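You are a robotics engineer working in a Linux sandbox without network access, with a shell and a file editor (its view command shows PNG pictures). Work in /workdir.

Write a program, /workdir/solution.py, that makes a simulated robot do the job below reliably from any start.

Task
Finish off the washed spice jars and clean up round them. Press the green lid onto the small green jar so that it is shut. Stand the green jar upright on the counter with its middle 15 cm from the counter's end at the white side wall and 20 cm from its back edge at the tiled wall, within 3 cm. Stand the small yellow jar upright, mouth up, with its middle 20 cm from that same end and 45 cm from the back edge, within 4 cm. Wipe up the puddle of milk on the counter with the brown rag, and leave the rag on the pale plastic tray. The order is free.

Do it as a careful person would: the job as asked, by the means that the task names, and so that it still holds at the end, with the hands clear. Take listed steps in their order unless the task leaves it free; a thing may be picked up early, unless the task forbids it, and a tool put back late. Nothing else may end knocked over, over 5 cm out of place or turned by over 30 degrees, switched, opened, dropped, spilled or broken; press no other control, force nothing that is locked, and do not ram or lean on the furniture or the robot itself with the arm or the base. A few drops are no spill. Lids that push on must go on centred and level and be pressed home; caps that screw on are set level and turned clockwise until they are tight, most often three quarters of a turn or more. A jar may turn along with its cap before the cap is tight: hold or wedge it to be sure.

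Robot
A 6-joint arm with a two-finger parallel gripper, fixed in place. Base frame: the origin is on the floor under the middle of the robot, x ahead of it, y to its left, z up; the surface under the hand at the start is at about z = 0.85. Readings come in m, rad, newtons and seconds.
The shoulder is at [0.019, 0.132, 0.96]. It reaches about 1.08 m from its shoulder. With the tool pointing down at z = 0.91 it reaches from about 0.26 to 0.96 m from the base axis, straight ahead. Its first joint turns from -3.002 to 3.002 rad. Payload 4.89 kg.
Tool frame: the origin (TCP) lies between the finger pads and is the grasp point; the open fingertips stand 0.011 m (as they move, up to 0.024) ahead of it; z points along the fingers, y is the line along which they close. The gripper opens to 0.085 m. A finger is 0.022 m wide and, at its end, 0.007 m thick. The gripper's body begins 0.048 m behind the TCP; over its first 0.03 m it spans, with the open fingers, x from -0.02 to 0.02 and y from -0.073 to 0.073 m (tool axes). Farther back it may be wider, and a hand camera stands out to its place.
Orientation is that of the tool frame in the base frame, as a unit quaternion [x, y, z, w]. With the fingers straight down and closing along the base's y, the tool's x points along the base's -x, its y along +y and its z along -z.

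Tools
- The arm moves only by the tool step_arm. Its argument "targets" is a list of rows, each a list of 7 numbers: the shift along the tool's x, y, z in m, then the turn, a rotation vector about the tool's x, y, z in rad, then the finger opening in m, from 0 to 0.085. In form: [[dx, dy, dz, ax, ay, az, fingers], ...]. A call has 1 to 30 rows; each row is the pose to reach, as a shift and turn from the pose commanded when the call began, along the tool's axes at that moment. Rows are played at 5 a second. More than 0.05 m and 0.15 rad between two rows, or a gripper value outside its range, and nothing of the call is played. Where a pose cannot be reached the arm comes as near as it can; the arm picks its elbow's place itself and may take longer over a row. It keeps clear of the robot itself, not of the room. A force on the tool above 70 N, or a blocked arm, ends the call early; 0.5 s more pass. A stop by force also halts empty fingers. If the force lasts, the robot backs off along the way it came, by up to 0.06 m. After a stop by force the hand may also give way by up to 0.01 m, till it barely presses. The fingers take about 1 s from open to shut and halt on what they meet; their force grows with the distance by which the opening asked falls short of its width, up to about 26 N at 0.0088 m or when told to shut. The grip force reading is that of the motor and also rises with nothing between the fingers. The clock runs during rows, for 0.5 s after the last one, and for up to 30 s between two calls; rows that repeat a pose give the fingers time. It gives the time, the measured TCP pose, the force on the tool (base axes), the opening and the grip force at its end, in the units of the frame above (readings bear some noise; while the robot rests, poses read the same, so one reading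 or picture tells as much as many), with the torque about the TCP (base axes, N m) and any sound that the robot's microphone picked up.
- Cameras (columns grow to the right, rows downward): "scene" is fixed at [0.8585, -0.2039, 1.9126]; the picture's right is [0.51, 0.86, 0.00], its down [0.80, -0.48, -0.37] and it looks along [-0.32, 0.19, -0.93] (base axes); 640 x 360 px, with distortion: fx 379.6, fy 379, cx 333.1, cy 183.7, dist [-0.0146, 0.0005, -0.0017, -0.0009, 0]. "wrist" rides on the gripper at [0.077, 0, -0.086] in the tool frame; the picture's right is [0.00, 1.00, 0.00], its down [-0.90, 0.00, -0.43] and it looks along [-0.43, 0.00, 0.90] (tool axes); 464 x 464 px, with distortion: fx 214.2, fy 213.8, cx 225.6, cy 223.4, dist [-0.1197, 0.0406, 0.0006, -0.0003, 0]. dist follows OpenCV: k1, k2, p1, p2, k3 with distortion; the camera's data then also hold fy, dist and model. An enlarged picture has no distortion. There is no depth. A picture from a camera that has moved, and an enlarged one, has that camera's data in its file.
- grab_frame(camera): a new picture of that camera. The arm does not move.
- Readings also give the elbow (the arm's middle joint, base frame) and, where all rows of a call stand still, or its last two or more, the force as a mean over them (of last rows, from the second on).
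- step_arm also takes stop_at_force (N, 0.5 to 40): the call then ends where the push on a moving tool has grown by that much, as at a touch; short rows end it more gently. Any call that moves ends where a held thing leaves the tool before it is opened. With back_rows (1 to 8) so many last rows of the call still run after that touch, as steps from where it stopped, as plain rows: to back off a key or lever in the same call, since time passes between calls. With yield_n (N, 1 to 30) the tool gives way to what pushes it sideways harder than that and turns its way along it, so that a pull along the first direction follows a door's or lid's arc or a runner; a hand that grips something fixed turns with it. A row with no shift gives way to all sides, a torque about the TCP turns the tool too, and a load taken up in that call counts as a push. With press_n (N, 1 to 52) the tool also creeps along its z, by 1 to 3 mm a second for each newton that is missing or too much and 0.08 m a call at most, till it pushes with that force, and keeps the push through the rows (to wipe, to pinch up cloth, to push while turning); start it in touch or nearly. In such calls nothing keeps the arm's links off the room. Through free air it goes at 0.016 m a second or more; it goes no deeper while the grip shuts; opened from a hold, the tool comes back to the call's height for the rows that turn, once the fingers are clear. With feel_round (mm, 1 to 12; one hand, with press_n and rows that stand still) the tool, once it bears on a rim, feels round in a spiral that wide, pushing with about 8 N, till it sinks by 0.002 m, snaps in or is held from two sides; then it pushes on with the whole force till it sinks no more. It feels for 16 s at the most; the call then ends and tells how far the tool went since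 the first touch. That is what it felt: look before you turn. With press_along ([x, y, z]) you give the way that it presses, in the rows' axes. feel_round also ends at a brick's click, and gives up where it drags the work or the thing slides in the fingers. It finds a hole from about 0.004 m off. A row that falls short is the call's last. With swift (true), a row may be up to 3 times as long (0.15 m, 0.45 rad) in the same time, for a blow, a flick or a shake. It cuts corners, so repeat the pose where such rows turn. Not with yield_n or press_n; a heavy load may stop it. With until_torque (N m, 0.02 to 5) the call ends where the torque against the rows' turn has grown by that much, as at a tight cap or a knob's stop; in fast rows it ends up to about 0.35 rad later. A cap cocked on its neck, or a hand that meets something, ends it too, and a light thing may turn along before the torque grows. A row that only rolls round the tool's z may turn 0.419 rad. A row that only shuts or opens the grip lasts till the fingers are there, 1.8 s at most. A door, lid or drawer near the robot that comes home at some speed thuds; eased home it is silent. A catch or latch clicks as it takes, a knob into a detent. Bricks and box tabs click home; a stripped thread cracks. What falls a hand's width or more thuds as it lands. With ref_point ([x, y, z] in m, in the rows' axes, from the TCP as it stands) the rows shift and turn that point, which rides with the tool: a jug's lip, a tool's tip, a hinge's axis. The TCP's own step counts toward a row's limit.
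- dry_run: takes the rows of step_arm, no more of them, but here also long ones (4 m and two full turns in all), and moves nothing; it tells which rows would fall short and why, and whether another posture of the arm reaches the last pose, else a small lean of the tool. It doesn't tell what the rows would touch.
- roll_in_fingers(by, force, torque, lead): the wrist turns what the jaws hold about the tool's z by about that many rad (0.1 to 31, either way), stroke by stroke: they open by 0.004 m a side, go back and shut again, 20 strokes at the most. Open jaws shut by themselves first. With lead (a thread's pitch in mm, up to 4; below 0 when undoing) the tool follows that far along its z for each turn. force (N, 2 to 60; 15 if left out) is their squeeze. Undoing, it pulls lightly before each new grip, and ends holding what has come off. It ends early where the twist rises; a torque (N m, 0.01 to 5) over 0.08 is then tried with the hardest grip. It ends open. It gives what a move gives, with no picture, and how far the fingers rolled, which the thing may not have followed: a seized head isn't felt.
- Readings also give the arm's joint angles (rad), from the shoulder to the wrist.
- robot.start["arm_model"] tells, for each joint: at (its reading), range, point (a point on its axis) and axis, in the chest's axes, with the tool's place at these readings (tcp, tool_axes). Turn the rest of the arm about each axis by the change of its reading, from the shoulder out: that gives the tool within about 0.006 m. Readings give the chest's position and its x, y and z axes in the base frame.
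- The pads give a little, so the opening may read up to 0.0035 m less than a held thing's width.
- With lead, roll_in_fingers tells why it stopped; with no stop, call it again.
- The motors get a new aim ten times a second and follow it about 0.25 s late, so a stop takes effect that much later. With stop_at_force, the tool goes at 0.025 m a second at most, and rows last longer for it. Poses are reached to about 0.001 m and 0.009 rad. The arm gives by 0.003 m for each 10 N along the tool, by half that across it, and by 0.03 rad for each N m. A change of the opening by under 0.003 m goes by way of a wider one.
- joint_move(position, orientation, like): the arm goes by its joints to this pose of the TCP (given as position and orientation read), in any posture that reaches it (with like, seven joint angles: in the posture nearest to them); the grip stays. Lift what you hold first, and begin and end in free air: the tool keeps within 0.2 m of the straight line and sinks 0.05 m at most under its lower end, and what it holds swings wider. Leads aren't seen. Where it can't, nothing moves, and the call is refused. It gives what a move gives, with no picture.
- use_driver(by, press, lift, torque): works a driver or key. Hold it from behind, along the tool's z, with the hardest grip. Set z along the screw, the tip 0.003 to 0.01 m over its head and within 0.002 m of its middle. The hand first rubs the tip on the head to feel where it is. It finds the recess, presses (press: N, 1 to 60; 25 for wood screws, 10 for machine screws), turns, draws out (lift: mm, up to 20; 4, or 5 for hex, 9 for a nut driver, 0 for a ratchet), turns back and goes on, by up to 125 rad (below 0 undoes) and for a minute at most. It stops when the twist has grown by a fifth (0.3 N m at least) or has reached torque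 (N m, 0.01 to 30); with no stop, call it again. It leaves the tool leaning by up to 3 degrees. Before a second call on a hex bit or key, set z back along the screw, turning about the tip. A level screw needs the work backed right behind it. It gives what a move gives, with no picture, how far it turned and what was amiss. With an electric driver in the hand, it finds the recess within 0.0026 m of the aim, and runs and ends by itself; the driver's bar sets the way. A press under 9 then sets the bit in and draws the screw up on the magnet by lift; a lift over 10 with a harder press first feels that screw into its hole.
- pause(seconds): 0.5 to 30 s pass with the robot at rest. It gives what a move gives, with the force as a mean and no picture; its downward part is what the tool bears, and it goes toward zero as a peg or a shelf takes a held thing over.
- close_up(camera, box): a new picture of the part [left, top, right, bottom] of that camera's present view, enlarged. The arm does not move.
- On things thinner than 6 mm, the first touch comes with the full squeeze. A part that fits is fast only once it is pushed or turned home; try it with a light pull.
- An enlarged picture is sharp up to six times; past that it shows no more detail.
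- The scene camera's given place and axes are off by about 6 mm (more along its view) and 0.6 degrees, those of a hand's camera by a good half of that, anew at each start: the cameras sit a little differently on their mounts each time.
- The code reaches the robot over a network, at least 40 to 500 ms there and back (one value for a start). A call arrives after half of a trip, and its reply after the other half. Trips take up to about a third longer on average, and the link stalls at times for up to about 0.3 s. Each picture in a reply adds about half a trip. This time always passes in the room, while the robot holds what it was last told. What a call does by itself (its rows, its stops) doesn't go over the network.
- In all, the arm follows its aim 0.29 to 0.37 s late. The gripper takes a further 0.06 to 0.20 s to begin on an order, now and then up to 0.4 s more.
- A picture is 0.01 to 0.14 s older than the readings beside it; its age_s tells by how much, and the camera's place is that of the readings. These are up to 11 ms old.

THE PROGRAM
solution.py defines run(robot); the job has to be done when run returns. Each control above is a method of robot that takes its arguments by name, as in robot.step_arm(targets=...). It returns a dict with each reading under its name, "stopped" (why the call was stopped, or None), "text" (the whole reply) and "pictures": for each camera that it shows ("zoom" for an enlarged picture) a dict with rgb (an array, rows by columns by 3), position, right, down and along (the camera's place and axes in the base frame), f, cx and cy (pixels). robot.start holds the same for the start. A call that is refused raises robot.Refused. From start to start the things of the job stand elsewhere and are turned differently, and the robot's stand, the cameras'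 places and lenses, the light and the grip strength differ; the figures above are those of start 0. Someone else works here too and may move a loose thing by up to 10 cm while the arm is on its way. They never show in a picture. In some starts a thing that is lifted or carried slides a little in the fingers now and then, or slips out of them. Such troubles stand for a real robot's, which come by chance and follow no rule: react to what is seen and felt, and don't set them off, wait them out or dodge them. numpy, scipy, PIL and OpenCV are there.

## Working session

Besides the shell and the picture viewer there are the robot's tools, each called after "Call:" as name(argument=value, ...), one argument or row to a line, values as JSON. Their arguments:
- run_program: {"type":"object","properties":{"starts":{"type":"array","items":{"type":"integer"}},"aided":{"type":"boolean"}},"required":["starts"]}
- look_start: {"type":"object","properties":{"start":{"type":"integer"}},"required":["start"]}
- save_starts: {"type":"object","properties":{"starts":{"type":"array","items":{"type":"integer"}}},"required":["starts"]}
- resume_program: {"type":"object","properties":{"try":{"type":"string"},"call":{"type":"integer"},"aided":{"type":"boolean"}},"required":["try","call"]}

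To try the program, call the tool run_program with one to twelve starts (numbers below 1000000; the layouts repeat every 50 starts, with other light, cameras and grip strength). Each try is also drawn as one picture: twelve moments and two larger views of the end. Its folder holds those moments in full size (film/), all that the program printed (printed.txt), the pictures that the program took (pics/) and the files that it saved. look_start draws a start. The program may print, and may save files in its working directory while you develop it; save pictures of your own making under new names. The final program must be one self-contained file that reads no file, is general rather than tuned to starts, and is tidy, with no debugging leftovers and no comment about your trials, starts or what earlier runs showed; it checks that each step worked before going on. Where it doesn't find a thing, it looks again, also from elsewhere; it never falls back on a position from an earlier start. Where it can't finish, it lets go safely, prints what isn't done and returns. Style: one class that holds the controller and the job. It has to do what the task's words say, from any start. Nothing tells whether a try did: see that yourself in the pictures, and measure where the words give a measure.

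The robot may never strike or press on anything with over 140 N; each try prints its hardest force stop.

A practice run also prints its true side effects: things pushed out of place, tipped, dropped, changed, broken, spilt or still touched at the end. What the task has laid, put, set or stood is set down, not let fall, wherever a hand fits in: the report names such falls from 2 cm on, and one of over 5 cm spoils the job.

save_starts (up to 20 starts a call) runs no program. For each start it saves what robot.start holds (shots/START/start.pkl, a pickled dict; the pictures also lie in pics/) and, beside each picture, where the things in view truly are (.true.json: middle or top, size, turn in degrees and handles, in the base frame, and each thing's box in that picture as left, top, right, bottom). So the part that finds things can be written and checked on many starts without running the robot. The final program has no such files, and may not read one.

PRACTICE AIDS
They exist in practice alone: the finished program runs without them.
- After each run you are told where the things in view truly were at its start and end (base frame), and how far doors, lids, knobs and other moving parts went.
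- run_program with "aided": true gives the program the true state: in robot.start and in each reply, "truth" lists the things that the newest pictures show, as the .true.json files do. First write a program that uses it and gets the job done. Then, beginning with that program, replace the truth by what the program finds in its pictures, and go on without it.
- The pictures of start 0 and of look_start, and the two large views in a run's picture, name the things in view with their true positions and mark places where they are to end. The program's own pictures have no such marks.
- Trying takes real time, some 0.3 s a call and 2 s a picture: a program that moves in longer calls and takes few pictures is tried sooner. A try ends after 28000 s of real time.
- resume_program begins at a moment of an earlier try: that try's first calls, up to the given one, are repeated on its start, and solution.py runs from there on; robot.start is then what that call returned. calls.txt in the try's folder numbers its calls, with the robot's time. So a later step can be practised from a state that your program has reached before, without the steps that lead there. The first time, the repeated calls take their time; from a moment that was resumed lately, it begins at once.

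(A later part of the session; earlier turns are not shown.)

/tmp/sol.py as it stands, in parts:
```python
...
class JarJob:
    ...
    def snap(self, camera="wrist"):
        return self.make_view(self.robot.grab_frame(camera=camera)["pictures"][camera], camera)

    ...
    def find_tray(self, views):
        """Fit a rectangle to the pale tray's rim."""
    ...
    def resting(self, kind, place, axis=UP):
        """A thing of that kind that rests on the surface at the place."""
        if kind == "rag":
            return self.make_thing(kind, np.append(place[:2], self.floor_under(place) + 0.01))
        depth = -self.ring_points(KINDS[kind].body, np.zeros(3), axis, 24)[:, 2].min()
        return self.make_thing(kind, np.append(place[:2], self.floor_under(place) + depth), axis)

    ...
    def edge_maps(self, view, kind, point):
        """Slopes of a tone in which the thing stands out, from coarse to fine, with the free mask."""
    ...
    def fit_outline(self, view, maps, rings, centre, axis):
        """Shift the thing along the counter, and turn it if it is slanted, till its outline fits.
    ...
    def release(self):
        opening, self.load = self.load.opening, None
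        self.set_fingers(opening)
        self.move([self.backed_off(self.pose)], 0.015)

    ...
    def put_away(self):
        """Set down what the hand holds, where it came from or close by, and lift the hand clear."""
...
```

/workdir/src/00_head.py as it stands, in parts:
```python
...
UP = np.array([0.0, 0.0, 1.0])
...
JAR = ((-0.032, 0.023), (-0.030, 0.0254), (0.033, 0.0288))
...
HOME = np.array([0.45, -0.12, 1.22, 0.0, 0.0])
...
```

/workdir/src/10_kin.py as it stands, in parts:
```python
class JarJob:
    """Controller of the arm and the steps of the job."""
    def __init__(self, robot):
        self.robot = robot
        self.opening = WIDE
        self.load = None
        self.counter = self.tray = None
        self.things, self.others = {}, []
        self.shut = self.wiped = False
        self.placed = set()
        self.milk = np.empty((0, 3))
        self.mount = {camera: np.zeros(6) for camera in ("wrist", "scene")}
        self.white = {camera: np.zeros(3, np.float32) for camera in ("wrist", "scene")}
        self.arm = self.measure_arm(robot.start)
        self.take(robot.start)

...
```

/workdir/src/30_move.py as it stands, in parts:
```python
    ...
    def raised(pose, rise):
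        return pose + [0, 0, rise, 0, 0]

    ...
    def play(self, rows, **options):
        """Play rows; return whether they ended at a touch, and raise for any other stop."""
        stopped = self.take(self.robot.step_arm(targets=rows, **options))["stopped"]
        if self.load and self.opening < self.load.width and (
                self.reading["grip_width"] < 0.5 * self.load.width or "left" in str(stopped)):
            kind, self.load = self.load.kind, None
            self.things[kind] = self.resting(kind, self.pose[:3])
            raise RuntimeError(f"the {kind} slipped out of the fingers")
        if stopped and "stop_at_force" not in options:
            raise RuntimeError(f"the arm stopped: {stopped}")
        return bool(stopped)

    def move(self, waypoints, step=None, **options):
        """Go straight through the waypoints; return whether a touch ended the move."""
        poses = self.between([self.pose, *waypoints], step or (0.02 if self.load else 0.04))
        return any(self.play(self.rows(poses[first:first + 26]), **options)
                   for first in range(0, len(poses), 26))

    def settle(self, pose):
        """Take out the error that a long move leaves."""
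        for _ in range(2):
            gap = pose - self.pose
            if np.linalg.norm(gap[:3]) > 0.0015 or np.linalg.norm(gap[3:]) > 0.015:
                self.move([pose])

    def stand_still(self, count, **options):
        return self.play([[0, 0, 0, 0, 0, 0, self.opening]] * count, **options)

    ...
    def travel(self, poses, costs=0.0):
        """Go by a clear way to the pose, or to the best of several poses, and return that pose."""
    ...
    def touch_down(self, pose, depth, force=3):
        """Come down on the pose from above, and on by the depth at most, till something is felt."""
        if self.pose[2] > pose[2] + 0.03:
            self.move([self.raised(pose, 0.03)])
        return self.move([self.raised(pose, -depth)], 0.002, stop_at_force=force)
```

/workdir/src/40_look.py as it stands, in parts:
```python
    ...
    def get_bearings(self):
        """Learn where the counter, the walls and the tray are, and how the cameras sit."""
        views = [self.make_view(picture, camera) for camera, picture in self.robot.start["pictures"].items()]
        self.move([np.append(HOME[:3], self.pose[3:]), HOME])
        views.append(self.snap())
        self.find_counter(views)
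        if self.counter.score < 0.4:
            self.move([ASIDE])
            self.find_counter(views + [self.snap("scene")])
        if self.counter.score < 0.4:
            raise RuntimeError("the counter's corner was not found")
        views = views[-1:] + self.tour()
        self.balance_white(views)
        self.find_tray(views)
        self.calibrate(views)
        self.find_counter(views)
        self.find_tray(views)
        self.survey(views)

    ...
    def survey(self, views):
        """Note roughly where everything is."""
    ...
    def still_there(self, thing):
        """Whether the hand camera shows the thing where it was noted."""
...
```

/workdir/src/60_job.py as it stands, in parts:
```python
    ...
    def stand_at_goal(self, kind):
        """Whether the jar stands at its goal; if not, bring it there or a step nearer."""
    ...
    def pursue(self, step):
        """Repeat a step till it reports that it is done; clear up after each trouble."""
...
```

```bash
cd /workdir && cat src/60_job.py dev/debug_tail.py dev/build.sh; ls runs
```

```text
    # ------------------------------------------------------------------ the jars

    def stand_at_goal(self, kind):
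        """Whether the jar stands at its goal; if not, bring it there or a step nearer."""
        back, side, error = GOALS[kind]
        place, jar = self.counter_point(back, side), self.locate(kind)
        if kind in self.placed and jar.axis[2] > 0.99 and np.linalg.norm((jar.centre - place)[:2]) < error:
            return True
        nearby = [place] + [place + self.level_axes(yaw) @ [error / 2, 0, 0] for yaw in YAWS[::6]]
        self.shift(jar, [self.resting(kind, point) for point in nearby])
        return False

    def lid_over(self, jar):
        return self.make_thing("green lid", jar.centre + (LID_SEAT + 0.018) * UP)

    def can_press(self, jar):
        return jar.axis[2] > 0.99 and len(self.grips(self.lid_over(jar)).poses) >= 4

    def shut_green_jar(self):
        """Whether the lid is on; if not, press it on or set the jar where that can be done."""
        if self.shut:
            return True
        jar = self.locate("green jar")
        if not self.can_press(jar):
            places = [place for place in self.free_places(jar, jar.centre, 0.06) if not self.over_tray(place)]
            jars = (self.resting("green jar", place) for place in places)
            roomy = (jar for jar in jars if len(self.grips(self.lid_over(jar)).poses) >= 16)
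            self.shift(jar, list(islice(roomy, 12)))
            return False
        lid = self.locate("green lid")
        if lid.axis[2] < 0.99:
            self.shift(lid, [self.resting("green lid", place, axis)
                             for place in self.free_places(lid, lid.centre, 0.07)[:9:3]
                             for axis in self.tilted_axes((30, 45))])
            return False
        plan = self.plan_shift(lid, self.lid_over(jar))
        if plan is None:
            raise RuntimeError("there is no way to bring the lid to the jar")
        self.pick(plan.load)
        self.press_lid(self.locate("green jar", (0.07, 0, 0.09)))
        return False

    def press_lid(self, jar):
        """Set the held lid on the jar, level and centred, and press it home."""
        if not self.can_press(jar):
            raise RuntimeError("the lid cannot be pressed on where the jar is now")
        over = self.grips(self.lid_over(jar))
        self.settle(self.travel(over.poses, over.costs))
        seat = self.raised(self.pose, -0.018)
        if not self.touch_down(seat, 0.012):
            raise RuntimeError("the jar was not felt under the lid")
        self.stand_still(10, press_n=30, feel_round=4)
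        snapped = "snap" in self.reading["text"]
        self.settle(self.raised(self.pose, 0.001))
        if not snapped:
            self.move([self.raised(seat, 0.018)])
            raise RuntimeError("the lid did not snap on")
        self.shut = True
        del self.things["green jar"]
        self.things["shut jar"] = self.resting("shut jar", self.pose[:3])
        self.release()

    # ------------------------------------------------------------------ the milk

    def pick_rag(self):
        rag = self.locate("rag")
        grips = self.grips(rag)
        if not len(grips.poses):
            raise RuntimeError("the rag is out of reach")
        pose = grips.poses[np.argmin(grips.costs + 0.05 * np.abs(grips.poses[:, 3] - self.pose[3]))]
        load = self.as_load(rag, pose, 0)
        self.reach_for(load)
        self.touch_down(pose, 0.025, force=4)
        self.opening = 0.0
        self.stand_still(8, press_n=6)
        self.load = load
        self.move([self.raised(self.pose, 0.06)], 0.012)
        del self.things["rag"]

    def wipe(self, milk):
        """Draw the rag over the points in lanes, back and forth."""
        middle = np.append((milk.min(0) + milk.max(0))[:2] / 2, COUNTER + 0.032)
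        options = []
        for yaw in self.poses_at(middle, YAWS, 0.0)[:, 3]:
            axes = self.level_axes(yaw)
            local = (milk - middle) @ axes
            low, high = local.min(0), local.max(0)
            lanes = np.linspace(low[0], high[0], int(np.ceil((high[0] - low[0]) / 0.03)) + 1)
            ends = (low[1] - 0.04, high[1] + 0.04)
            poses = np.array([[*(middle + axes @ [lane, end, 0]), yaw, 0]
                              for count, lane in enumerate(sorted(lanes, key=lambda lane: abs(lane - lanes.mean())))
                              for end in ends[::(-1) ** count]])
            room = self.clearance(self.between(poses, 0.02), 0.0, self.load, resting=True).min()
            options.append((min(room, 0.015) - 0.002 * abs(yaw - self.pose[3]), poses))
        poses = max(options, key=lambda option: option[0])[1]
        self.travel(self.raised(poses[0], 0.05))
        if not self.touch_down(poses[0], 0.02):
            raise RuntimeError("the counter was not felt under the rag")
        for pose in poses[1:]:
            self.move([np.array([*pose[:2], self.pose[2], *pose[3:]])], 0.008, press_n=6)
        self.move([self.raised(self.pose, 0.06)], 0.012)

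    def milk_left(self, middle):
        """The milk that two views from different sides show round the point."""
        views = []
        for lean in (-0.25, 0.2):
            self.travel(self.poses_at(middle, YAWS, lean, (0.1, 0, 0.2)))
            views.append(self.snap())
        points, milk = self.find_milk(views, middle, 0.12, 0.002)
        return points[ndimage.binary_opening(milk, iterations=1)]

    def wipe_milk(self):
        """Whether the milk is gone and the rag lies on the tray; if not, work on that."""
        if self.wiped and "rag" in self.placed and self.outside_tray(self.locate("rag").centre) < -0.07:
            return True
        if not self.wiped and not len(self.milk):
            self.survey(self.tour())
            if not len(self.milk):
                raise RuntimeError("the milk was not found")
        self.pick_rag()
        middle = self.milk.mean(0)
        if not self.wiped:
            self.wipe(self.milk)
            left = np.vstack([self.milk, self.milk_left(middle)])
            for _ in range(4):
                self.wipe(left)
                left = self.milk_left(middle)
                if len(left) < 5:
                    break
        self.wiped = True
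        self.lay_rag_on_tray()
        return False

    def lay_rag_on_tray(self):
        if self.tray is None:
            raise RuntimeError("the tray was not found")
        for place in self.free_places(self.load, self.tray.centre, 0.06)[:20]:
            goal = self.resting("rag", place)
            grips = self.grips(goal)
            if self.over_tray(place) and len(grips.poses):
                self.travel(self.raised(grips.poses, 0.06), grips.costs)
                return self.set_down([self.pose, self.raised(self.pose, -0.06)], goal)
        raise RuntimeError("there is no room for the rag on the tray")

    # ------------------------------------------------------------------ the whole job

    def pursue(self, step):
        """Repeat a step till it reports that it is done; clear up after each trouble."""
        for _ in range(7):
            try:
                if step():
                    return True
            except (RuntimeError, self.robot.Refused) as trouble:
                print(f"Trouble: {trouble}.")
                self.put_away()
        return False

    def run(self):
        steps = {"shutting the green jar": self.shut_green_jar,
                 "placing the green jar": lambda: self.shut and self.stand_at_goal("shut jar"),
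                 "placing the yellow jar": lambda: self.stand_at_goal("yellow jar"),
                 "wiping up the milk and leaving the rag on the tray": self.wipe_milk}
        self.get_bearings()
        undone = [name for name, step in steps.items() if not self.pursue(step)]
        self.travel(HOME)
        print("Not done: " + "; ".join(undone) + "." if undone else "The job is done.")


def run(robot):
    JarJob(robot).run()


# ================= development only
import pickle, time, traceback, functools
np.set_printoptions(precision=4, suppress=True, linewidth=200)
_log = open("log.txt", "w")
_views = []
def L(*a):
    print(*a, file=_log, flush=True)
class Spy:
    def __init__(s, robot):
        s._r = robot; s.start = robot.start; s.Refused = robot.Refused; s.n = 0; s.truth = robot.start.get("truth"); s.job = None
    def __getattr__(s, name):
        f = getattr(s._r, name)
        def call(**kw):
            s.n += 1
            try: r = f(**kw)
            except s.Refused as e:
                L("  #%d %s REFUSED %s" % (s.n, name, e)); raise
            if r.get("truth"): s.truth = r["truth"]
            if name == "step_arm":
                extra = [l for l in r["text"].split("\n") if l.split(":")[0] not in ('clock','position','orientation','ft_force','wrist_torque','grip_width','gripper_force','joint angles','elbow','chest position','chest axes',"joints allow a turn about the tool's z of")]
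                L("  #%d t%.0f n%d %s p%s F%s w%.4f %s %s" % (s.n, r["clock"], len(kw["targets"]), {k: v for k, v in kw.items() if k != "targets"} or "", r["position"], r["ft_force"], r["grip_width"], r["stopped"] or "", extra or ""))
            elif name == "dry_run":
                if "row" in str(r.get("would fall short", "")) or s.n < 6: L("  #%d dry %s" % (s.n, r["text"]))
            else:
                L("  #%d %s pic %d" % (s.n, name, len(_views) + 1))
                j = s.job
                _views.append(dict(n=s.n, name=name, kw=kw, pic=list(r["pictures"].values())[0], pose=j.pose.copy(), width=j.reading["grip_width"], load=j.load and j.load.kind, truth=r.get("truth")))
            return r
        return call
def _short(v):
    if isinstance(v, Record): return "<" + " ".join("%s=%s" % (k, _short(x)) for k, x in vars(v).items() if k in ("kind", "centre", "axis", "score", "pick", "goal", "top") or k == "way") + ">"
    if isinstance(v, np.ndarray): return str(v.round(4)) if v.size < 7 else "arr%s" % (v.shape,)
    if isinstance(v, (list, tuple)): return "[" + ",".join(_short(x) for x in v[:6]) + "]"
    if isinstance(v, float): return "%.3f" % v
    return str(v)[:40]
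def _near(job, c):
    T = [t for t in job.robot.truth or [] if "centre" in t and t["name"] in ("spice jar", "jar lid", "rag")]
    T = sorted(T, key=lambda t: np.linalg.norm(np.array(t["centre"]) - c))[:1]
    return " ".join("| truth %s err %s tilt %s" % (t["name"], ((c - t["centre"]) * 1000).round(1), t.get("tilt")) for t in T)
def _trace(name):
    f = getattr(JarJob, name)
    @functools.wraps(f)
    def g(self, *a, **k):
        t = time.process_time()
        if name != "fit_rests": L(">", name, *[_short(x) for x in a if name not in ("survey", "fit_rests")])
        try: r = f(self, *a, **k)
        except Exception as e:
            L("<", name, "RAISED", repr(e)); raise
        if name == "fit_rests":
            o = sorted(r, key=lambda f: -f.score); o = [o[0]] + [f for f in o if f.axis @ o[0].axis < 0.85][:1]
            L("< fits", _short(o), _near(self, o[0].centre), "cpu %.1f" % (time.process_time() - t)); return r
        c = r
        if r is not None or name.startswith("plan"): L("<", name, _short(r), _near(self, c.centre) if hasattr(c, "centre") else "", "cpu %.1f" % (time.process_time() - t))
        if name == "survey": L("   things", [_short(x) for x in self.things.values()], "others", [_short(x) for x in self.others], "milk", len(self.milk), self.milk.mean(0) if len(self.milk) else "", "corner", self.counter.corner)
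        return r
    setattr(JarJob, name, g)
for _n in "survey locate fit_rests still_there plan_shift pick set_down shift put_away press_lid pick_rag wipe milk_left lay_rag_on_tray".split():
    if hasattr(JarJob, _n): _trace(_n)
def run(robot):
    spy = Spy(robot); job = spy.job = JarJob(spy)
    try: job.run()
    except Exception:
        L(traceback.format_exc()); print(traceback.format_exc()[-600:])
    pickle.dump(dict(views=_views, counter=job.counter, tray=job.tray, mount=job.mount, white=job.white, start=robot.start), open("log.pkl", "wb"))
#!/bin/bash
cd /workdir
if [ "$1" = final ]; then cat src/*.py > solution.py; else cat src/*.py dev/debug_tail.py > solution.py; fi
python3 -m py_compile solution.py && wc -l solution.py
002_start1
005_start22
006_start0
007_start5
008_start5
009_start5
010_start5
011_start0
011_start1
011_start10
011_start14
011_start17
011_start20
011_start22
011_start26
011_start29
011_start3
011_start45
011_start7
012_start0
012_start5
013_start0
013_start16
013_start29
013_start5
```

```bash
cd /workdir && for s in 0 5 16 29; do echo "== $s"; grep -n -A14 "> press_lid" runs/013_start$s/log.txt | cut -c1-520 | head -24; done
```

```text
== 0
45:> press_lid <kind=green jar centre=[ 0.4434 -0.1126  0.882 ] axis=[0. 0. 1.] top=0.915>
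46-  #38 t56 n5  p[0.4438, -0.1146, 0.9643] F[0.4, -0.1, 0.1] w0.0147  
47-  #39 t58 n2  p[0.4434, -0.1116, 0.9647] F[-0.5, 0.1, -0.7] w0.0147  
48-  #40 t60 n17 {'stop_at_force': 3} p[0.4439, -0.1107, 0.9517] F[0.8, 0.6, 0.2] w0.0147 stopped in row 9: the force on the tool changed by as much as was asked; the commanded pose now lies on the row's line, as far along as the tool got ["stopped in row 9: the force on the tool changed by as much as was asked; the commanded pose now lies on the row's line, as far along as the tool got"]
49-  #41 t78 n10 {'press_n': 30, 'feel_round': 4} p[0.4459, -0.1067, 0.9459] F[1.9, -1.1, 14.0] w0.0145  ['mean force: [-0.03, -0.02, 8.99]', 'the tool went since the first touch: [0.0019, 0.0042, -0.0052]', 'heard: snap']
50-  #42 t81 n2  p[0.4459, -0.1068, 0.9464] F[0.1, 0.0, 0.4] w0.0505  ['mean force: [-0.05, -0.03, 0.37]']
51-  #43 t83 n6  p[0.4443, -0.1053, 1.0102] F[0.5, 0.8, 0.4] w0.0505  
52-> locate shut jar
53-  #45 t84 n3  p[0.4827, -0.1411, 1.0357] F[-0.4, -0.8, 0.3] w0.0505  
54-  #46 grab_frame pic 13
55-  #47 close_up pic 14
56-< fits [<centre=[ 0.4461 -0.1105  0.882 ] axis=[0. 0. 1.] score=0.924>,<centre=[ 0.4466 -0.1207  0.879 ] axis=[ 0.9869 -0.1226  0.1045] score=0.472>] | truth spice jar err [1.1 0.5 0. ] tilt 0 cpu 1.4
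57-< locate <kind=shut jar centre=[ 0.4461 -0.1105  0.882 ] axis=[0. 0. 1.] top=0.939> | truth spice jar err [1.1 0.5 0. ] tilt 0 cpu 1.6
58-> shift <kind=shut jar centre=[ 0.4461 -0.1105  0.882 ] axis=[0. 0. 1.] top=0.939> [<kind=shut jar centre=[0.902 0.246 0.882] axis=[0. 0. 1.] top=0.939>,<kind=shut jar centre=[0.912 0.246 0.882] axis=[0. 0. 1.] top=0.939>,<kind=shut jar centre=[0.902 0.256 0.882] axis=[0. 0. 1.] top=0.939>,<kind=shut jar centre=[0.892 0.246 0.882] axis=[0. 0. 1.] top=0.939>,<kind=shut jar centre=[0.902 0.236 0.882] axis=[0. 0. 1.] top=0.939>]
59-> plan_shift <kind=shut jar centre=[ 0.4461 -0.1105  0.882 ] axis=[0. 0. 1.] top=0.939> <kind=shut jar centre=[0.902 0.246 0.882] axis=[0. 0. 1.] top=0.939>
== 5
44:> press_lid <kind=green jar centre=[0.5315 0.1843 0.882 ] axis=[0. 0. 1.] top=0.915>
45-  #37 t70 n5  p[0.5314, 0.1842, 0.965] F[0.0, -0.5, 0.9] w0.0151  
46-  #38 t73 n17 {'stop_at_force': 3} p[0.5318, 0.1841, 0.951] F[-0.1, 0.1, 0.9] w0.0151 stopped in row 10: the force on the tool changed by as much as was asked; the commanded pose now lies on the row's line, as far along as the tool got ["stopped in row 10: the force on the tool changed by as much as was asked; the commanded pose now lies on the row's line, as far along as the tool got"]
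47-  #39 t80 n10 {'press_n': 30, 'feel_round': 4} p[0.5294, 0.182, 0.9455] F[0.3, -0.2, 1.6] w0.0151 stopped in row 10: it sank and bears again, or is held from two sides; the commanded pose is now the measured one ['mean force: [-0.74, 0.08, 8.61]', 'the tool went since the first touch: [-0.0024, -0.0021, -0.0047]', 'heard: snap', 'stopped in row 10: it sank and bears again, or is held from two sides; the commanded pose is now the measured one']
48-< press_lid RAISED RuntimeError('the arm stopped: stopped in row 10: it sank and bears again, or is held from two sides; the commanded pose is now the measured one')
49-> put_away
50-> set_down [[ 0.5294  0.182   0.9975 -0.784   0.0077],[ 0.5195  0.0812  0.9975 -0.7847  0.0039],[ 0.5195  0.0812  0.9975 -0.7847  0.0039],[ 0.5095 -0.0196  0.9975 -0.7854  0.    ],[ 0.5095 -0.0196  0.8875 -0.7854  0.    ]] <kind=green lid centre=[ 0.5095 -0.0196  0.865 ] axis=[0. 0. 1.] top=0.880>
51-  #40 t84 n16  p[0.5114, -0.0202, 0.9976] F[0.7, 0.5, 0.3] w0.0151  
52-  #41 t86 n2  p[0.5101, -0.0195, 0.9973] F[0.3, 0.1, -0.4] w0.0151  
53-  #42 t88 n5  p[0.5087, -0.0195, 0.9446] F[-8.3, 0.7, 66.0] w0.0151  
54-  #43 t89 n26 {'stop_at_force': 3} p[0.5101, -0.0193, 0.9453] F[-2.6, 0.5, 6.8] w0.0151 stopped in row 2: the force on the tool passed its limit at 74 N (the readings are from after the stop); the commanded pose is now the measured one ['stops so far: 1, the hardest at 74 N', 'stopped in row 2: the force on the tool passed its limit at 74 N (the readings are from after the stop); the commanded pose is now the measured one']
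55-  #44 t92 n2  p[0.5103, -0.0193, 0.9455] F[0.4, 0.7, 0.3] w0.0500  ['mean force: [-0.17, -0.16, 0.2]', 'stops so far: 1, the hardest at 74 N']
56-  #45 t95 n6  p[0.5104, -0.0193, 1.0138] F[-0.1, -0.8, -0.6] w0.0500  ['stops so far: 1, the hardest at 74 N']
57-  #46 t97 n2  p[0.5105, -0.0193, 1.0138] F[0.6, 0.3, -0.5] w0.0853  ['mean force: [-0.11, 0.06, -0.01]', 'stops so far: 1, the hardest at 74 N']
58-  #47 t98 n1  p[0.5112, -0.0191, 1.0141] F[0.6, -0.8, 0.1] w0.0853  ['stops so far: 1, the hardest at 74 N']
== 16
69:> press_lid <kind=green jar centre=[0.7739 0.1914 0.882 ] axis=[0. 0. 1.] top=0.915>
70-  #55 t106 n7  p[0.7736, 0.1907, 0.9641] F[0.5, -0.1, 0.3] w0.0149  
71-  #56 t109 n17 {'stop_at_force': 3} p[0.7743, 0.1915, 0.9508] F[0.2, 0.5, 0.7] w0.0149 stopped in row 10: the force on the tool changed by as much as was asked; the commanded pose now lies on the row's line, as far along as the tool got ["stopped in row 10: the force on the tool changed by as much as was asked; the commanded pose now lies on the row's line, as far along as the tool got"]
72-  #57 t112 n10 {'press_n': 30, 'feel_round': 4} p[0.7748, 0.1914, 0.9456] F[-0.1, 0.2, 1.8] w0.0149 stopped in row 10: it sank and bears again, or is held from two sides; the commanded pose is now the measured one ['mean force: [-0.52, -0.32, 8.72]', 'the tool went since the first touch: [0.0004, -0.0004, -0.0009]', 'heard: snap', 'stopped in row 10: it sank and bears again, or is held from two sides; the commanded pose is now the measured one']
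73-< press_lid RAISED RuntimeError('the arm stopped: stopped in row 10: it sank and bears again, or is held from two sides; the commanded pose is now the measured one')
74-> put_away
75-> set_down [[0.7748 0.1914 0.9975 0.7841 0.0041],[0.6379 0.0875 0.9975 0.7847 0.0021],[0.6379 0.0875 0.9975 0.7847 0.0021],[ 0.5009 -0.0164  0.9975  0.7854  0.    ],[ 0.5009 -0.0164  0.8875  0.7854  0.    ]] <kind=green lid centre=[ 0.5009 -0.0164  0.865 ] axis=[0. 0. 1.] top=0.880>
76-  #58 t118 n22  p[0.5014, -0.0159, 0.998] F[-0.7, -0.4, 0.0] w0.0149  
77-  #59 t120 n6  p[0.5023, -0.018, 0.9443] F[-9.4, 4.7, 67.2] w0.0149  
78-  #60 t121 n26 {'stop_at_force': 3} p[0.5043, -0.0179, 0.9453] F[-0.8, 0.6, 3.6] w0.0149 stopped in row 2: the force on the tool passed its limit at 75 N (the readings are from after the stop); the commanded pose is now the measured one ['stops so far: 1, the hardest at 75 N', 'stopped in row 2: the force on the tool passed its limit at 75 N (the readings are from after the stop); the commanded pose is now the measured one']
79-  #61 t123 n2  p[0.5042, -0.0179, 0.9454] F[0.3, 0.0, -0.8] w0.0499  ['mean force: [-0.04, 0.09, 0.38]', 'stops so far: 1, the hardest at 75 N']
80-  #62 t125 n6  p[0.5033, -0.0178, 1.0137] F[0.1, 0.7, 1.0] w0.0499  ['stops so far: 1, the hardest at 75 N']
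81-  #63 t127 n2  p[0.5033, -0.0178, 1.0136] F[0.5, -0.1, 0.3] w0.0854  ['mean force: [-0.09, -0.25, -0.02]', 'stops so far: 1, the hardest at 75 N']
82-  #64 t128 n1  p[0.5033, -0.0178, 1.0136] F[0.7, -0.1, 0.1] w0.0854  ['stops so far: 1, the hardest at 75 N']
83-> locate green jar
== 29
46:> press_lid <kind=green jar centre=[0.2744 0.0965 0.882 ] axis=[0. 0. 1.] top=0.915>
47-  #39 t56 n5  p[0.2755, 0.096, 0.9642] F[0.2, -0.2, 0.0] w0.0154  
48-  #40 t59 n17 {'stop_at_force': 3} p[0.2745, 0.0958, 0.9522] F[0.4, 0.3, -0.4] w0.0154 stopped in row 9: the force on the tool changed by as much as was asked; the commanded pose now lies on the row's line, as far along as the tool got ["stopped in row 9: the force on the tool changed by as much as was asked; the commanded pose now lies on the row's line, as far along as the tool got"]
49-  #41 t62 n10 {'press_n': 30, 'feel_round': 4} p[0.2743, 0.0967, 0.9454] F[-1.0, 0.2, 1.2] w0.0154 stopped in row 10: it sank and bears again, or is held from two sides; the commanded pose is now the measured one ['mean force: [-1.18, 0.86, 9.06]', 'the tool went since the first touch: [-0.0004, 0.0008, -0.0055]', 'heard: snap', 'stopped in row 10: it sank and bears again, or is held from two sides; the commanded pose is now the measured one']
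50-< press_lid RAISED RuntimeError('the arm stopped: stopped in row 10: it sank and bears again, or is held from two sides; the commanded pose is now the measured one')
51-> put_away
52-> set_down [[ 0.2743  0.0967  0.9975 -1.317   0.0056],[ 0.2761  0.0382  0.9975 -1.313   0.0028],[ 0.2761  0.0382  0.9975 -1.313   0.0028],[ 0.2779 -0.0203  0.9975 -1.309   0.    ],[ 0.2779 -0.0203  0.8875 -1.309   0.    ]] <kind=green lid centre=[ 0.2779 -0.0203  0.865 ] axis=[0. 0. 1.] top=0.880>
53-  #42 t65 n10  p[0.2777, -0.0205, 0.9966] F[-0.3, -0.4, 0.7] w0.0154  
54-  #43 t67 n5  p[0.279, -0.0213, 0.9454] F[0.6, 0.1, 1.8] w0.0154 stopped in row 5: the force on the tool passed its limit at 70 N (the readings are from after the stop); the commanded pose is now the measured one ['stops so far: 1, the hardest at 70 N', 'stopped in row 5: the force on the tool passed its limit at 70 N (the readings are from after the stop); the commanded pose is now the measured one']
55-< set_down RAISED RuntimeError('the arm stopped: stopped in row 5: the force on the tool passed its limit at 70 N (the readings are from after the stop); the commanded pose is now the measured one')
56-< put_away RAISED RuntimeError('the arm stopped: stopped in row 5: the force on the tool passed its limit at 70 N (the readings are from after the stop); the commanded pose is now the measured one')
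57-Traceback (most recent call last):
58-  File "solution.py", line 1112, in pursue
59-    if step():
60-       ~~~~^^
```

```bash
cd /workdir && python3 - <<'EOF'
import re
def sub(path, old, new):
    s = open(path).read()
    assert s.count(old) == 1, (path, old, s.count(old))
    open(path, "w").write(s.replace(old, new))

sub("src/30_move.py", '''        if stopped and "stop_at_force" not in options:''', '''        if stopped and not options.keys() & {"stop_at_force", "feel_round"}:''')
sub("src/30_move.py", '''        if self.pose[2] > pose[2] + 0.03:
            self.move([self.raised(pose, 0.03)])
        return self.move([self.raised(pose, -depth)], 0.002, stop_at_force=force)''',
'''        near = self.raised(pose, 0.025)
        if self.pose[2] > near[2] and self.move([near], 0.005, stop_at_force=2 * force):
            self.move([self.raised(self.pose, 0.005)])
        return self.move([self.raised(pose, -depth)], 0.002, stop_at_force=force)''')

sub("src/60_job.py", '''        seat = self.raised(self.pose, -0.018)
        if not self.touch_down(seat, 0.012):
            raise RuntimeError("the jar was not felt under the lid")
        self.stand_still(10, press_n=30, feel_round=4)
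        snapped = "snap" in self.reading["text"]
        self.settle(self.raised(self.pose, 0.001))
        if not snapped:
            self.move([self.raised(seat, 0.018)])
            raise RuntimeError("the lid did not snap on")
        self.shut = True
''', '''        seat = self.raised(self.pose, -0.018)
        if not self.touch_down(seat, 0.012):
            raise RuntimeError("the jar was not felt under the lid")
        heard = self.reading["text"]
        self.stand_still(10, press_n=30, feel_round=4)
        if "snap" not in heard + self.reading["text"]:
            pressed = self.pose
            self.move([self.raised(pressed, 0.045)], 0.004)
            if self.still_there(self.resting("green jar", pressed[:3])):
                raise RuntimeError("the lid did not snap on")
            self.touch_down(pressed, 0.004)
        self.shut = True
''')

s = open("src/60_job.py").read()
i = s.index("    def pursue(self, step):")
s = s[:i] + '''    def pursue(self, step):
        """Repeat a step till it reports that it is done; clear up after each trouble."""
        for _ in range(7):
            try:
                if self.troubled:
                    self.put_away()
                    self.troubled = False
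                if step():
                    return True
            except (RuntimeError, self.robot.Refused) as trouble:
                print(f"Trouble: {trouble}.")
                self.troubled = True
        return False

    def withdraw(self):
        self.travel(HOME)
        return True

    def run(self):
        """Work through the steps, then go through them again to see that all still holds."""
        steps = {"shutting the green jar": self.shut_green_jar,
                 "placing the green jar": lambda: self.shut and self.stand_at_goal("shut jar"),
                 "placing the yellow jar": lambda: self.stand_at_goal("yellow jar"),
                 "wiping up the milk and leaving the rag on the tray": self.wipe_milk}
        undone = list(steps)
        if self.pursue(self.get_bearings):
            for _ in range(2):
                undone = [name for name, step in steps.items() if not self.pursue(step)]
            self.pursue(self.withdraw)
        print("Not done: " + "; ".join(undone) + "." if undone else "The job is done.")


def run(robot):
    JarJob(robot).run()
'''
open("src/60_job.py", "w").write(s)
sub("src/10_kin.py", "        self.shut = self.wiped = False\n", "        self.shut = self.wiped = self.troubled = False\n")
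sub("src/40_look.py", '''        self.find_tray(views)
        self.survey(views)
''', '''        self.find_tray(views)
        self.survey(views)
        return True
''')
sub("src/60_job.py", '''                if len(left) < 5:
                    break
        self.wiped = True
''', '''                self.wiped = len(left) < 5
                if self.wiped:
                    break
''')
EOF
grep -n -A22 "> pick_rag" runs/013_start0/log.txt | cut -c1-260; dev/build.sh
```

```text
136:> pick_rag
137-> locate rag
138-  #104 t199 n17  p[0.6388, -0.4454, 0.9837] F[0.5, 0.6, -0.2] w0.0852  
139-  #105 grab_frame pic 26
140-< locate <kind=rag centre=[ 0.682 -0.42   0.86 ] axis=[0. 0. 1.] top=0.872> | truth rag err [3. 3. 4.] tilt None cpu 0.2
141-  #106 t200 n2  p[0.6387, -0.4455, 0.9849] F[-0.2, -0.4, 0.2] w0.0704  ['mean force: [0.01, -0.13, 0.08]']
142-  #108 t202 n3  p[0.6805, -0.4184, 0.9524] F[0.4, 0.4, -0.3] w0.0704  
143-> still_there <kind=rag centre=[ 0.682 -0.42   0.86 ] axis=[0. 0. 1.] top=0.872>
144-  #109 grab_frame pic 27
145-< still_there True  cpu 0.2
146-  #110 t203 n2  p[0.6818, -0.4205, 0.9511] F[-0.3, 0.5, -0.6] w0.0704  
147-  #111 t205 n2  p[0.6834, -0.4189, 0.9141] F[0.5, -0.4, -1.4] w0.0704  
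148-  #112 t210 n26 {'stop_at_force': 4} p[0.682, -0.4211, 0.8708] F[-0.2, -0.8, 2.0] w0.0704 stopped in row 25: the force on the tool changed by as much as was asked; the commanded pose now lies on the row's line, as far along as the tool got ["stopped in row
149-  #113 t214 n8 {'press_n': 6} p[0.6824, -0.4225, 0.8788] F[0.5, 0.1, 6.1] w0.0077  ['mean force: [0.09, 0.34, 6.17]']
150-  #114 t216 n7  p[0.6814, -0.4228, 0.9358] F[0.1, 0.2, 0.2] w0.0077  
151-> wipe arr(405, 3)
152-  #116 t220 n13  p[0.4704, -0.3729, 0.9286] F[-0.1, 0.3, -0.5] w0.0077  
153-  #117 t221 n2  p[0.4691, -0.3731, 0.9139] F[0.9, -0.7, -0.6] w0.0077  
154-  #118 t226 n26 {'stop_at_force': 3} p[0.4676, -0.3738, 0.8799] F[-0.7, 0.6, 1.4] w0.0077 stopped in row 20: the force on the tool changed by as much as was asked; the commanded pose now lies on the row's line, as far along as the tool got ["stopped in row
155-  #119 t231 n23 {'press_n': 6} p[0.5562, -0.5253, 0.8787] F[-0.7, 2.5, 7.0] w0.0077  
156-  #120 t233 n5 {'press_n': 6} p[0.5326, -0.5404, 0.8788] F[2.8, 0.3, 5.3] w0.0077  
157-  #121 t238 n24 {'press_n': 6} p[0.4437, -0.3897, 0.8788] F[1.6, -2.7, 6.1] w0.0077  
158-  #122 t241 n9 {'press_n': 6} p[0.4922, -0.3577, 0.8787] F[-1.5, -1.3, 5.5] w0.0077  
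1211 solution.py
```

```bash
cd /workdir && python3 - <<'EOF'
def sub(path, old, new):
    s = open(path).read()
    assert s.count(old) == 1, (path, old, s.count(old))
    open(path, "w").write(s.replace(old, new))
sub("src/60_job.py", '''        if "snap" not in heard + self.reading["text"]:
            pressed = self.pose
            self.move([self.raised(pressed, 0.045)], 0.004)
            if self.still_there(self.resting("green jar", pressed[:3])):
                raise RuntimeError("the lid did not snap on")
            self.touch_down(pressed, 0.004)
        self.shut = True
        del self.things["green jar"]
        self.things["shut jar"] = self.resting("shut jar", self.pose[:3])
        self.release()
''', '''        if "snap" not in heard + self.reading["text"] and not self.lid_holds(jar):
            raise RuntimeError("the lid did not snap on")
        self.shut = True
        del self.things["green jar"]
        self.things["shut jar"] = self.resting("shut jar", self.pose[:3])
        self.release()

    def lid_holds(self, jar):
        """Lift the lid a little and see whether the jar comes along; if so, set it down again."""
        pressed, lift = self.pose, 0.04
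        self.move([self.raised(pressed, lift)], 0.004)
        view, below = self.snap(), np.append(pressed[:2], jar.centre[2])
        maps = self.edge_maps(view, jar.kind, below)
        stands, hangs = (self.fit_outline(view, maps, JAR, below + rise * UP, UP).score for rise in (0, lift))
        return hangs > stands and self.touch_down(pressed, 0.004)
''')
sub("dev/debug_tail.py", "put_away press_lid", "put_away press_lid lid_holds")
EOF
dev/build.sh
```

```text
1216 solution.py
```

Call:
run_program(
  starts=[5,16,29,22,3,20],
  aided=true,
)

```text
start 5: the program ran to its end; ended at 461 s after 224 calls; force stops 0; side effects: none; picture: runs/014_start5/film.png
truly, at the start (base frame, m): spice jar middle [0.53, 0.184, 0.882], turned 150.0 degrees; left counter corner top [0.8, 0.24, 0.85], turned -90.0 degrees; spice jar middle [0.821, -0.183, 0.879], turned -106.0 degrees; rag middle [0.679, -0.423, 0.856]; plastic tray top [0.765, -0.102, 0.853], turned -93.0 degrees; jar lid middle [0.508, -0.02, 0.865], turned -90.0 degrees; plastic tray middle [0.765, -0.102, 0.86], turned -93.0 degrees
truly, at the end (base frame, m): spice jar middle [0.904, 0.245, 0.882], turned 149.0 degrees; left counter corner top [0.8, 0.24, 0.85], turned -90.0 degrees; spice jar middle [0.651, 0.196, 0.882], turned 80.0 degrees; rag middle [0.762, -0.107, 0.864]; plastic tray top [0.765, -0.102, 0.853], turned -93.0 degrees
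truly, parts that move: socket switch turns from -8 (shut) to 8 (open) degrees: 8 at the start, 8 to 8 on the way, 8 at the end; counter lamp switch turns from -8 (shut) to 8 (open) degrees: 8 at the start, 8 to 8 on the way, 8 at the end; room light switch turns from -8 (shut) to 8 (open) degrees: 8 at the start, 8 to 8 on the way, 8 at the end
Trouble: the green lid slipped out of the fingers.
The job is done.

start 16: the program ran to its end; ended at 437 s after 208 calls; force stops 0; side effects: none; picture: runs/014_start16/film.png
truly, at the start (base frame, m): spice jar middle [0.772, 0.252, 0.882], turned -106.0 degrees; left counter corner top [0.85, 0.19, 0.85], turned -90.0 degrees; spice jar middle [0.813, -0.181, 0.879], turned -106.0 degrees; rag middle [0.729, -0.473, 0.856]; plastic tray top [0.757, -0.099, 0.853], turned -93.0 degrees; room light switch middle [0.47, 0.37, 1.166], turned to 8.0 degrees (shut -8.0, open 8.0); counter lamp switch middle [0.52, 0.37, 1.166], turned to 8.0 degrees (shut -8.0, open 8.0); socket switch middle [0.57, 0.37, 1.166], turned to 8.0 degrees (shut -8.0, open 8.0); phone charger middle [0.663, 0.336, 1.152], turned 89.0 degrees; spare cord middle [0.636, 0.325, 1.009]; charging cable middle [0.647, 0.306, 1.017]; duster middle [0.642, 0.365, 0.965]; cable connector middle [0.647, 0.314, 0.911], turned -78.0 degrees; jar lid middle [0.5, -0.017, 0.865], turned -90.0 degrees
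truly, at the end (base frame, m): spice jar middle [0.949, 0.192, 0.882], turned -137.0 degrees; left counter corner top [0.85, 0.19, 0.85], turned -90.0 degrees; spice jar middle [0.699, 0.146, 0.882], turned 6.0 degrees; rag middle [0.755, -0.103, 0.867]; plastic tray top [0.757, -0.099, 0.853], turned -93.0 degrees
truly, parts that move: room light switch turns from -8 (shut) to 8 (open) degrees: 8 at the start, 8 to 8 on the way, 8 at the end; counter lamp switch turns from -8 (shut) to 8 (open) degrees: 8 at the start, 8 to 8 on the way, 8 at the end; socket switch turns from -8 (shut) to 8 (open) degrees: 8 at the start, 8 to 8 on the way, 8 at the end; left guard wing turns from 0 (shut) to 60 (open) degrees: 0 at the start, 0 to 0 on the way, 0 at the end
The job is done.

start 29: the program ran to its end; ended at 305 s after 160 calls; force stops 0; side effects: none; picture: runs/014_start29/film.png
truly, at the start (base frame, m): spice jar middle [0.273, 0.097, 0.882], turned -87.0 degrees; left counter corner top [0.75, 0.24, 0.85], turned -90.0 degrees; spice jar middle [0.589, -0.184, 0.879], turned -106.0 degrees; rag middle [0.629, -0.423, 0.856]; plastic tray top [0.533, -0.102, 0.853], turned -93.0 degrees; phone charger middle [0.563, 0.386, 1.152], turned 89.0 degrees; charging cable middle [0.547, 0.356, 1.017]; mains plug middle [0.548, 0.399, 1.103], turned 78.0 degrees; spare cord middle [0.536, 0.375, 1.009]; jar lid middle [0.648, 0.111, 0.924], turned -90.0 degrees; duster middle [0.542, 0.415, 0.965]; cable connector middle [0.547, 0.364, 0.911], turned -78.0 degrees; spice jar middle [0.648, 0.111, 0.882], turned -90.0 degrees; jar lid middle [0.572, 0.005, 0.867], turned -90.0 degrees; plastic tray middle [0.533, -0.102, 0.86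], turned -93.0 degrees; jar lid middle [0.276, -0.02, 0.865], turned -90.0 degrees
truly, at the end (base frame, m): spice jar middle [0.854, 0.249, 0.882], turned -98.0 degrees; left counter corner top [0.75, 0.24, 0.85], turned -90.0 degrees; spice jar middle [0.604, 0.197, 0.882], turned -114.0 degrees; rag middle [0.529, -0.107, 0.865]; plastic tray top [0.533, -0.102, 0.853], turned -93.0 degrees; plastic tray middle [0.533, -0.102, 0.86], turned -93.0 degrees; jar lid middle [0.572, 0.005, 0.867], turned -90.0 degrees; jar lid middle [0.648, 0.111, 0.924], turned -90.0 degrees
truly, parts that move: left guard wing turns from 0 (shut) to 60 (open) degrees: 0 at the start, 0 to 0 on the way, 0 at the end
The job is done.

start 22: the program ran to its end; ended at 358 s after 164 calls; force stops 0; side effects: none; picture: runs/014_start22/film.png
truly, at the start (base frame, m): spice jar middle [0.527, 0.028, 0.882], turned 179.0 degrees; left counter corner top [0.877, -0.255, 0.85], turned -135.0 degrees; spice jar middle [0.463, -0.44, 0.879], turned -151.0 degrees; rag middle [0.323, -0.638, 0.856]; plastic tray top [0.481, -0.342, 0.853], turned -138.0 degrees; plastic tray middle [0.481, -0.342, 0.86], turned -138.0 degrees
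truly, at the end (base frame, m): spice jar middle [0.949, -0.319, 0.882], turned -178.0 degrees; left counter corner top [0.877, -0.255, 0.85], turned -135.0 degrees; spice jar middle [0.738, -0.182, 0.882], turned -159.0 degrees; rag middle [0.475, -0.345, 0.864]; plastic tray top [0.481, -0.342, 0.853], turned -138.0 degrees; room light switch middle [0.736, 0.142, 1.166], turned to 8.0 degrees (shut -8.0, open 8.0); counter lamp switch middle [0.771, 0.106, 1.166], turned to 8.0 degrees (shut -8.0, open 8.0); socket switch middle [0.806, 0.071, 1.166], turned to 8.0 degrees (shut -8.0, open 8.0); jar lid middle [0.584, -0.294, 0.867], turned -135.0 degrees; phone charger middle [0.848, -0.019, 1.152], turned 44.0 degrees; charging cable middle [0.816, -0.029, 1.017]; plastic tray middle [0.481, -0.342, 0.86], turned -138.0 degrees; jar lid middle [0.713, -0.273, 0.924], turned -135.0 degrees; spare cord middle [0.821, -0.008, 1.009]
truly, parts that move: room light switch turns from -8 (shut) to 8 (open) degrees: 8 at the start, 8 to 8 on the way, 8 at the end; counter lamp switch turns from -8 (shut) to 8 (open) degrees: 8 at the start, 8 to 8 on the way, 8 at the end; socket switch turns from -8 (shut) to 8 (open) degrees: 8 at the start, 8 to 8 on the way, 8 at the end; left guard wing turns from 0 (shut) to 60 (open) degrees: 0 at the start, 0 to 0 on the way, 0 at the end
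The job is done.

start 3: the program ran to its end; ended at 296 s after 150 calls; force stops 0; side effects: none; picture: runs/014_start3/film.png
truly, at the start (base frame, m): spice jar middle [0.339, 0.243, 0.882], turned -65.0 degrees; left counter corner top [0.75, 0.24, 0.85], turned -90.0 degrees; spice jar middle [0.594, -0.184, 0.879], turned -106.0 degrees; rag middle [0.629, -0.423, 0.856]; plastic tray top [0.538, -0.102, 0.853], turned -93.0 degrees; plastic tray middle [0.538, -0.102, 0.86], turned -93.0 degrees; jar lid middle [0.577, 0.005, 0.867], turned -90.0 degrees; jar lid middle [0.653, 0.111, 0.924], turned -90.0 degrees; spice jar middle [0.653, 0.111, 0.882], turned -90.0 degrees; jar lid middle [0.281, -0.02, 0.865], turned -90.0 degrees
truly, at the end (base frame, m): spice jar middle [0.851, 0.246, 0.882], turned -67.0 degrees; left counter corner top [0.75, 0.24, 0.85], turned -90.0 degrees; spice jar middle [0.602, 0.195, 0.882], turned -113.0 degrees; rag middle [0.534, -0.11, 0.866]; plastic tray top [0.538, -0.102, 0.853], turned -93.0 degrees; plastic tray middle [0.538, -0.102, 0.86], turned -93.0 degrees; jar lid middle [0.577, 0.005, 0.867], turned -90.0 degrees; jar lid middle [0.653, 0.111, 0.924], turned -90.0 degrees
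truly, parts that move: socket switch turns from -8 (shut) to 8 (open) degrees: 8 at the start, 8 to 8 on the way, 8 at the end; counter lamp switch turns from -8 (shut) to 8 (open) degrees: 8 at the start, 8 to 8 on the way, 8 at the end; room light switch turns from -8 (shut) to 8 (open) degrees: 8 at the start, 8 to 8 on the way, 8 at the end; left guard wing turns from 0 (shut) to 60 (open) degrees: 0 at the start, 0 to 0 on the way, 0 at the end
The job is done.

start 20: the program ran to its end; ended at 405 s after 197 calls; force stops 0; side effects: none; picture: runs/014_start20/film.png
truly, at the start (base frame, m): spice jar middle [0.896, 0.231, 0.882], turned -25.0 degrees; left counter corner top [0.85, 0.19, 0.85], turned -90.0 degrees; spice jar middle [0.94, -0.234, 0.879], turned -106.0 degrees; rag middle [0.729, -0.473, 0.856]; plastic tray top [0.884, -0.152, 0.853], turned -93.0 degrees; jar lid middle [0.627, -0.07, 0.865], turned -90.0 degrees
truly, at the end (base frame, m): spice jar middle [0.952, 0.195, 0.882], turned -21.0 degrees; left counter corner top [0.85, 0.19, 0.85], turned -90.0 degrees; spice jar middle [0.7, 0.143, 0.882], turned 36.0 degrees; rag middle [0.881, -0.155, 0.867]; plastic tray top [0.884, -0.152, 0.853], turned -93.0 degrees
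truly, parts that move: socket switch turns from -8 (shut) to 8 (open) degrees: 8 at the start, 8 to 8 on the way, 8 at the end; counter lamp switch turns from -8 (shut) to 8 (open) degrees: 8 at the start, 8 to 8 on the way, 8 at the end; room light switch turns from -8 (shut) to 8 (open) degrees: 8 at the start, 8 to 8 on the way, 8 at the end; left guard wing turns from 0 (shut) to 60 (open) degrees: 0 at the start, 0 to 0 on the way, 0 at the end
The job is done.
```

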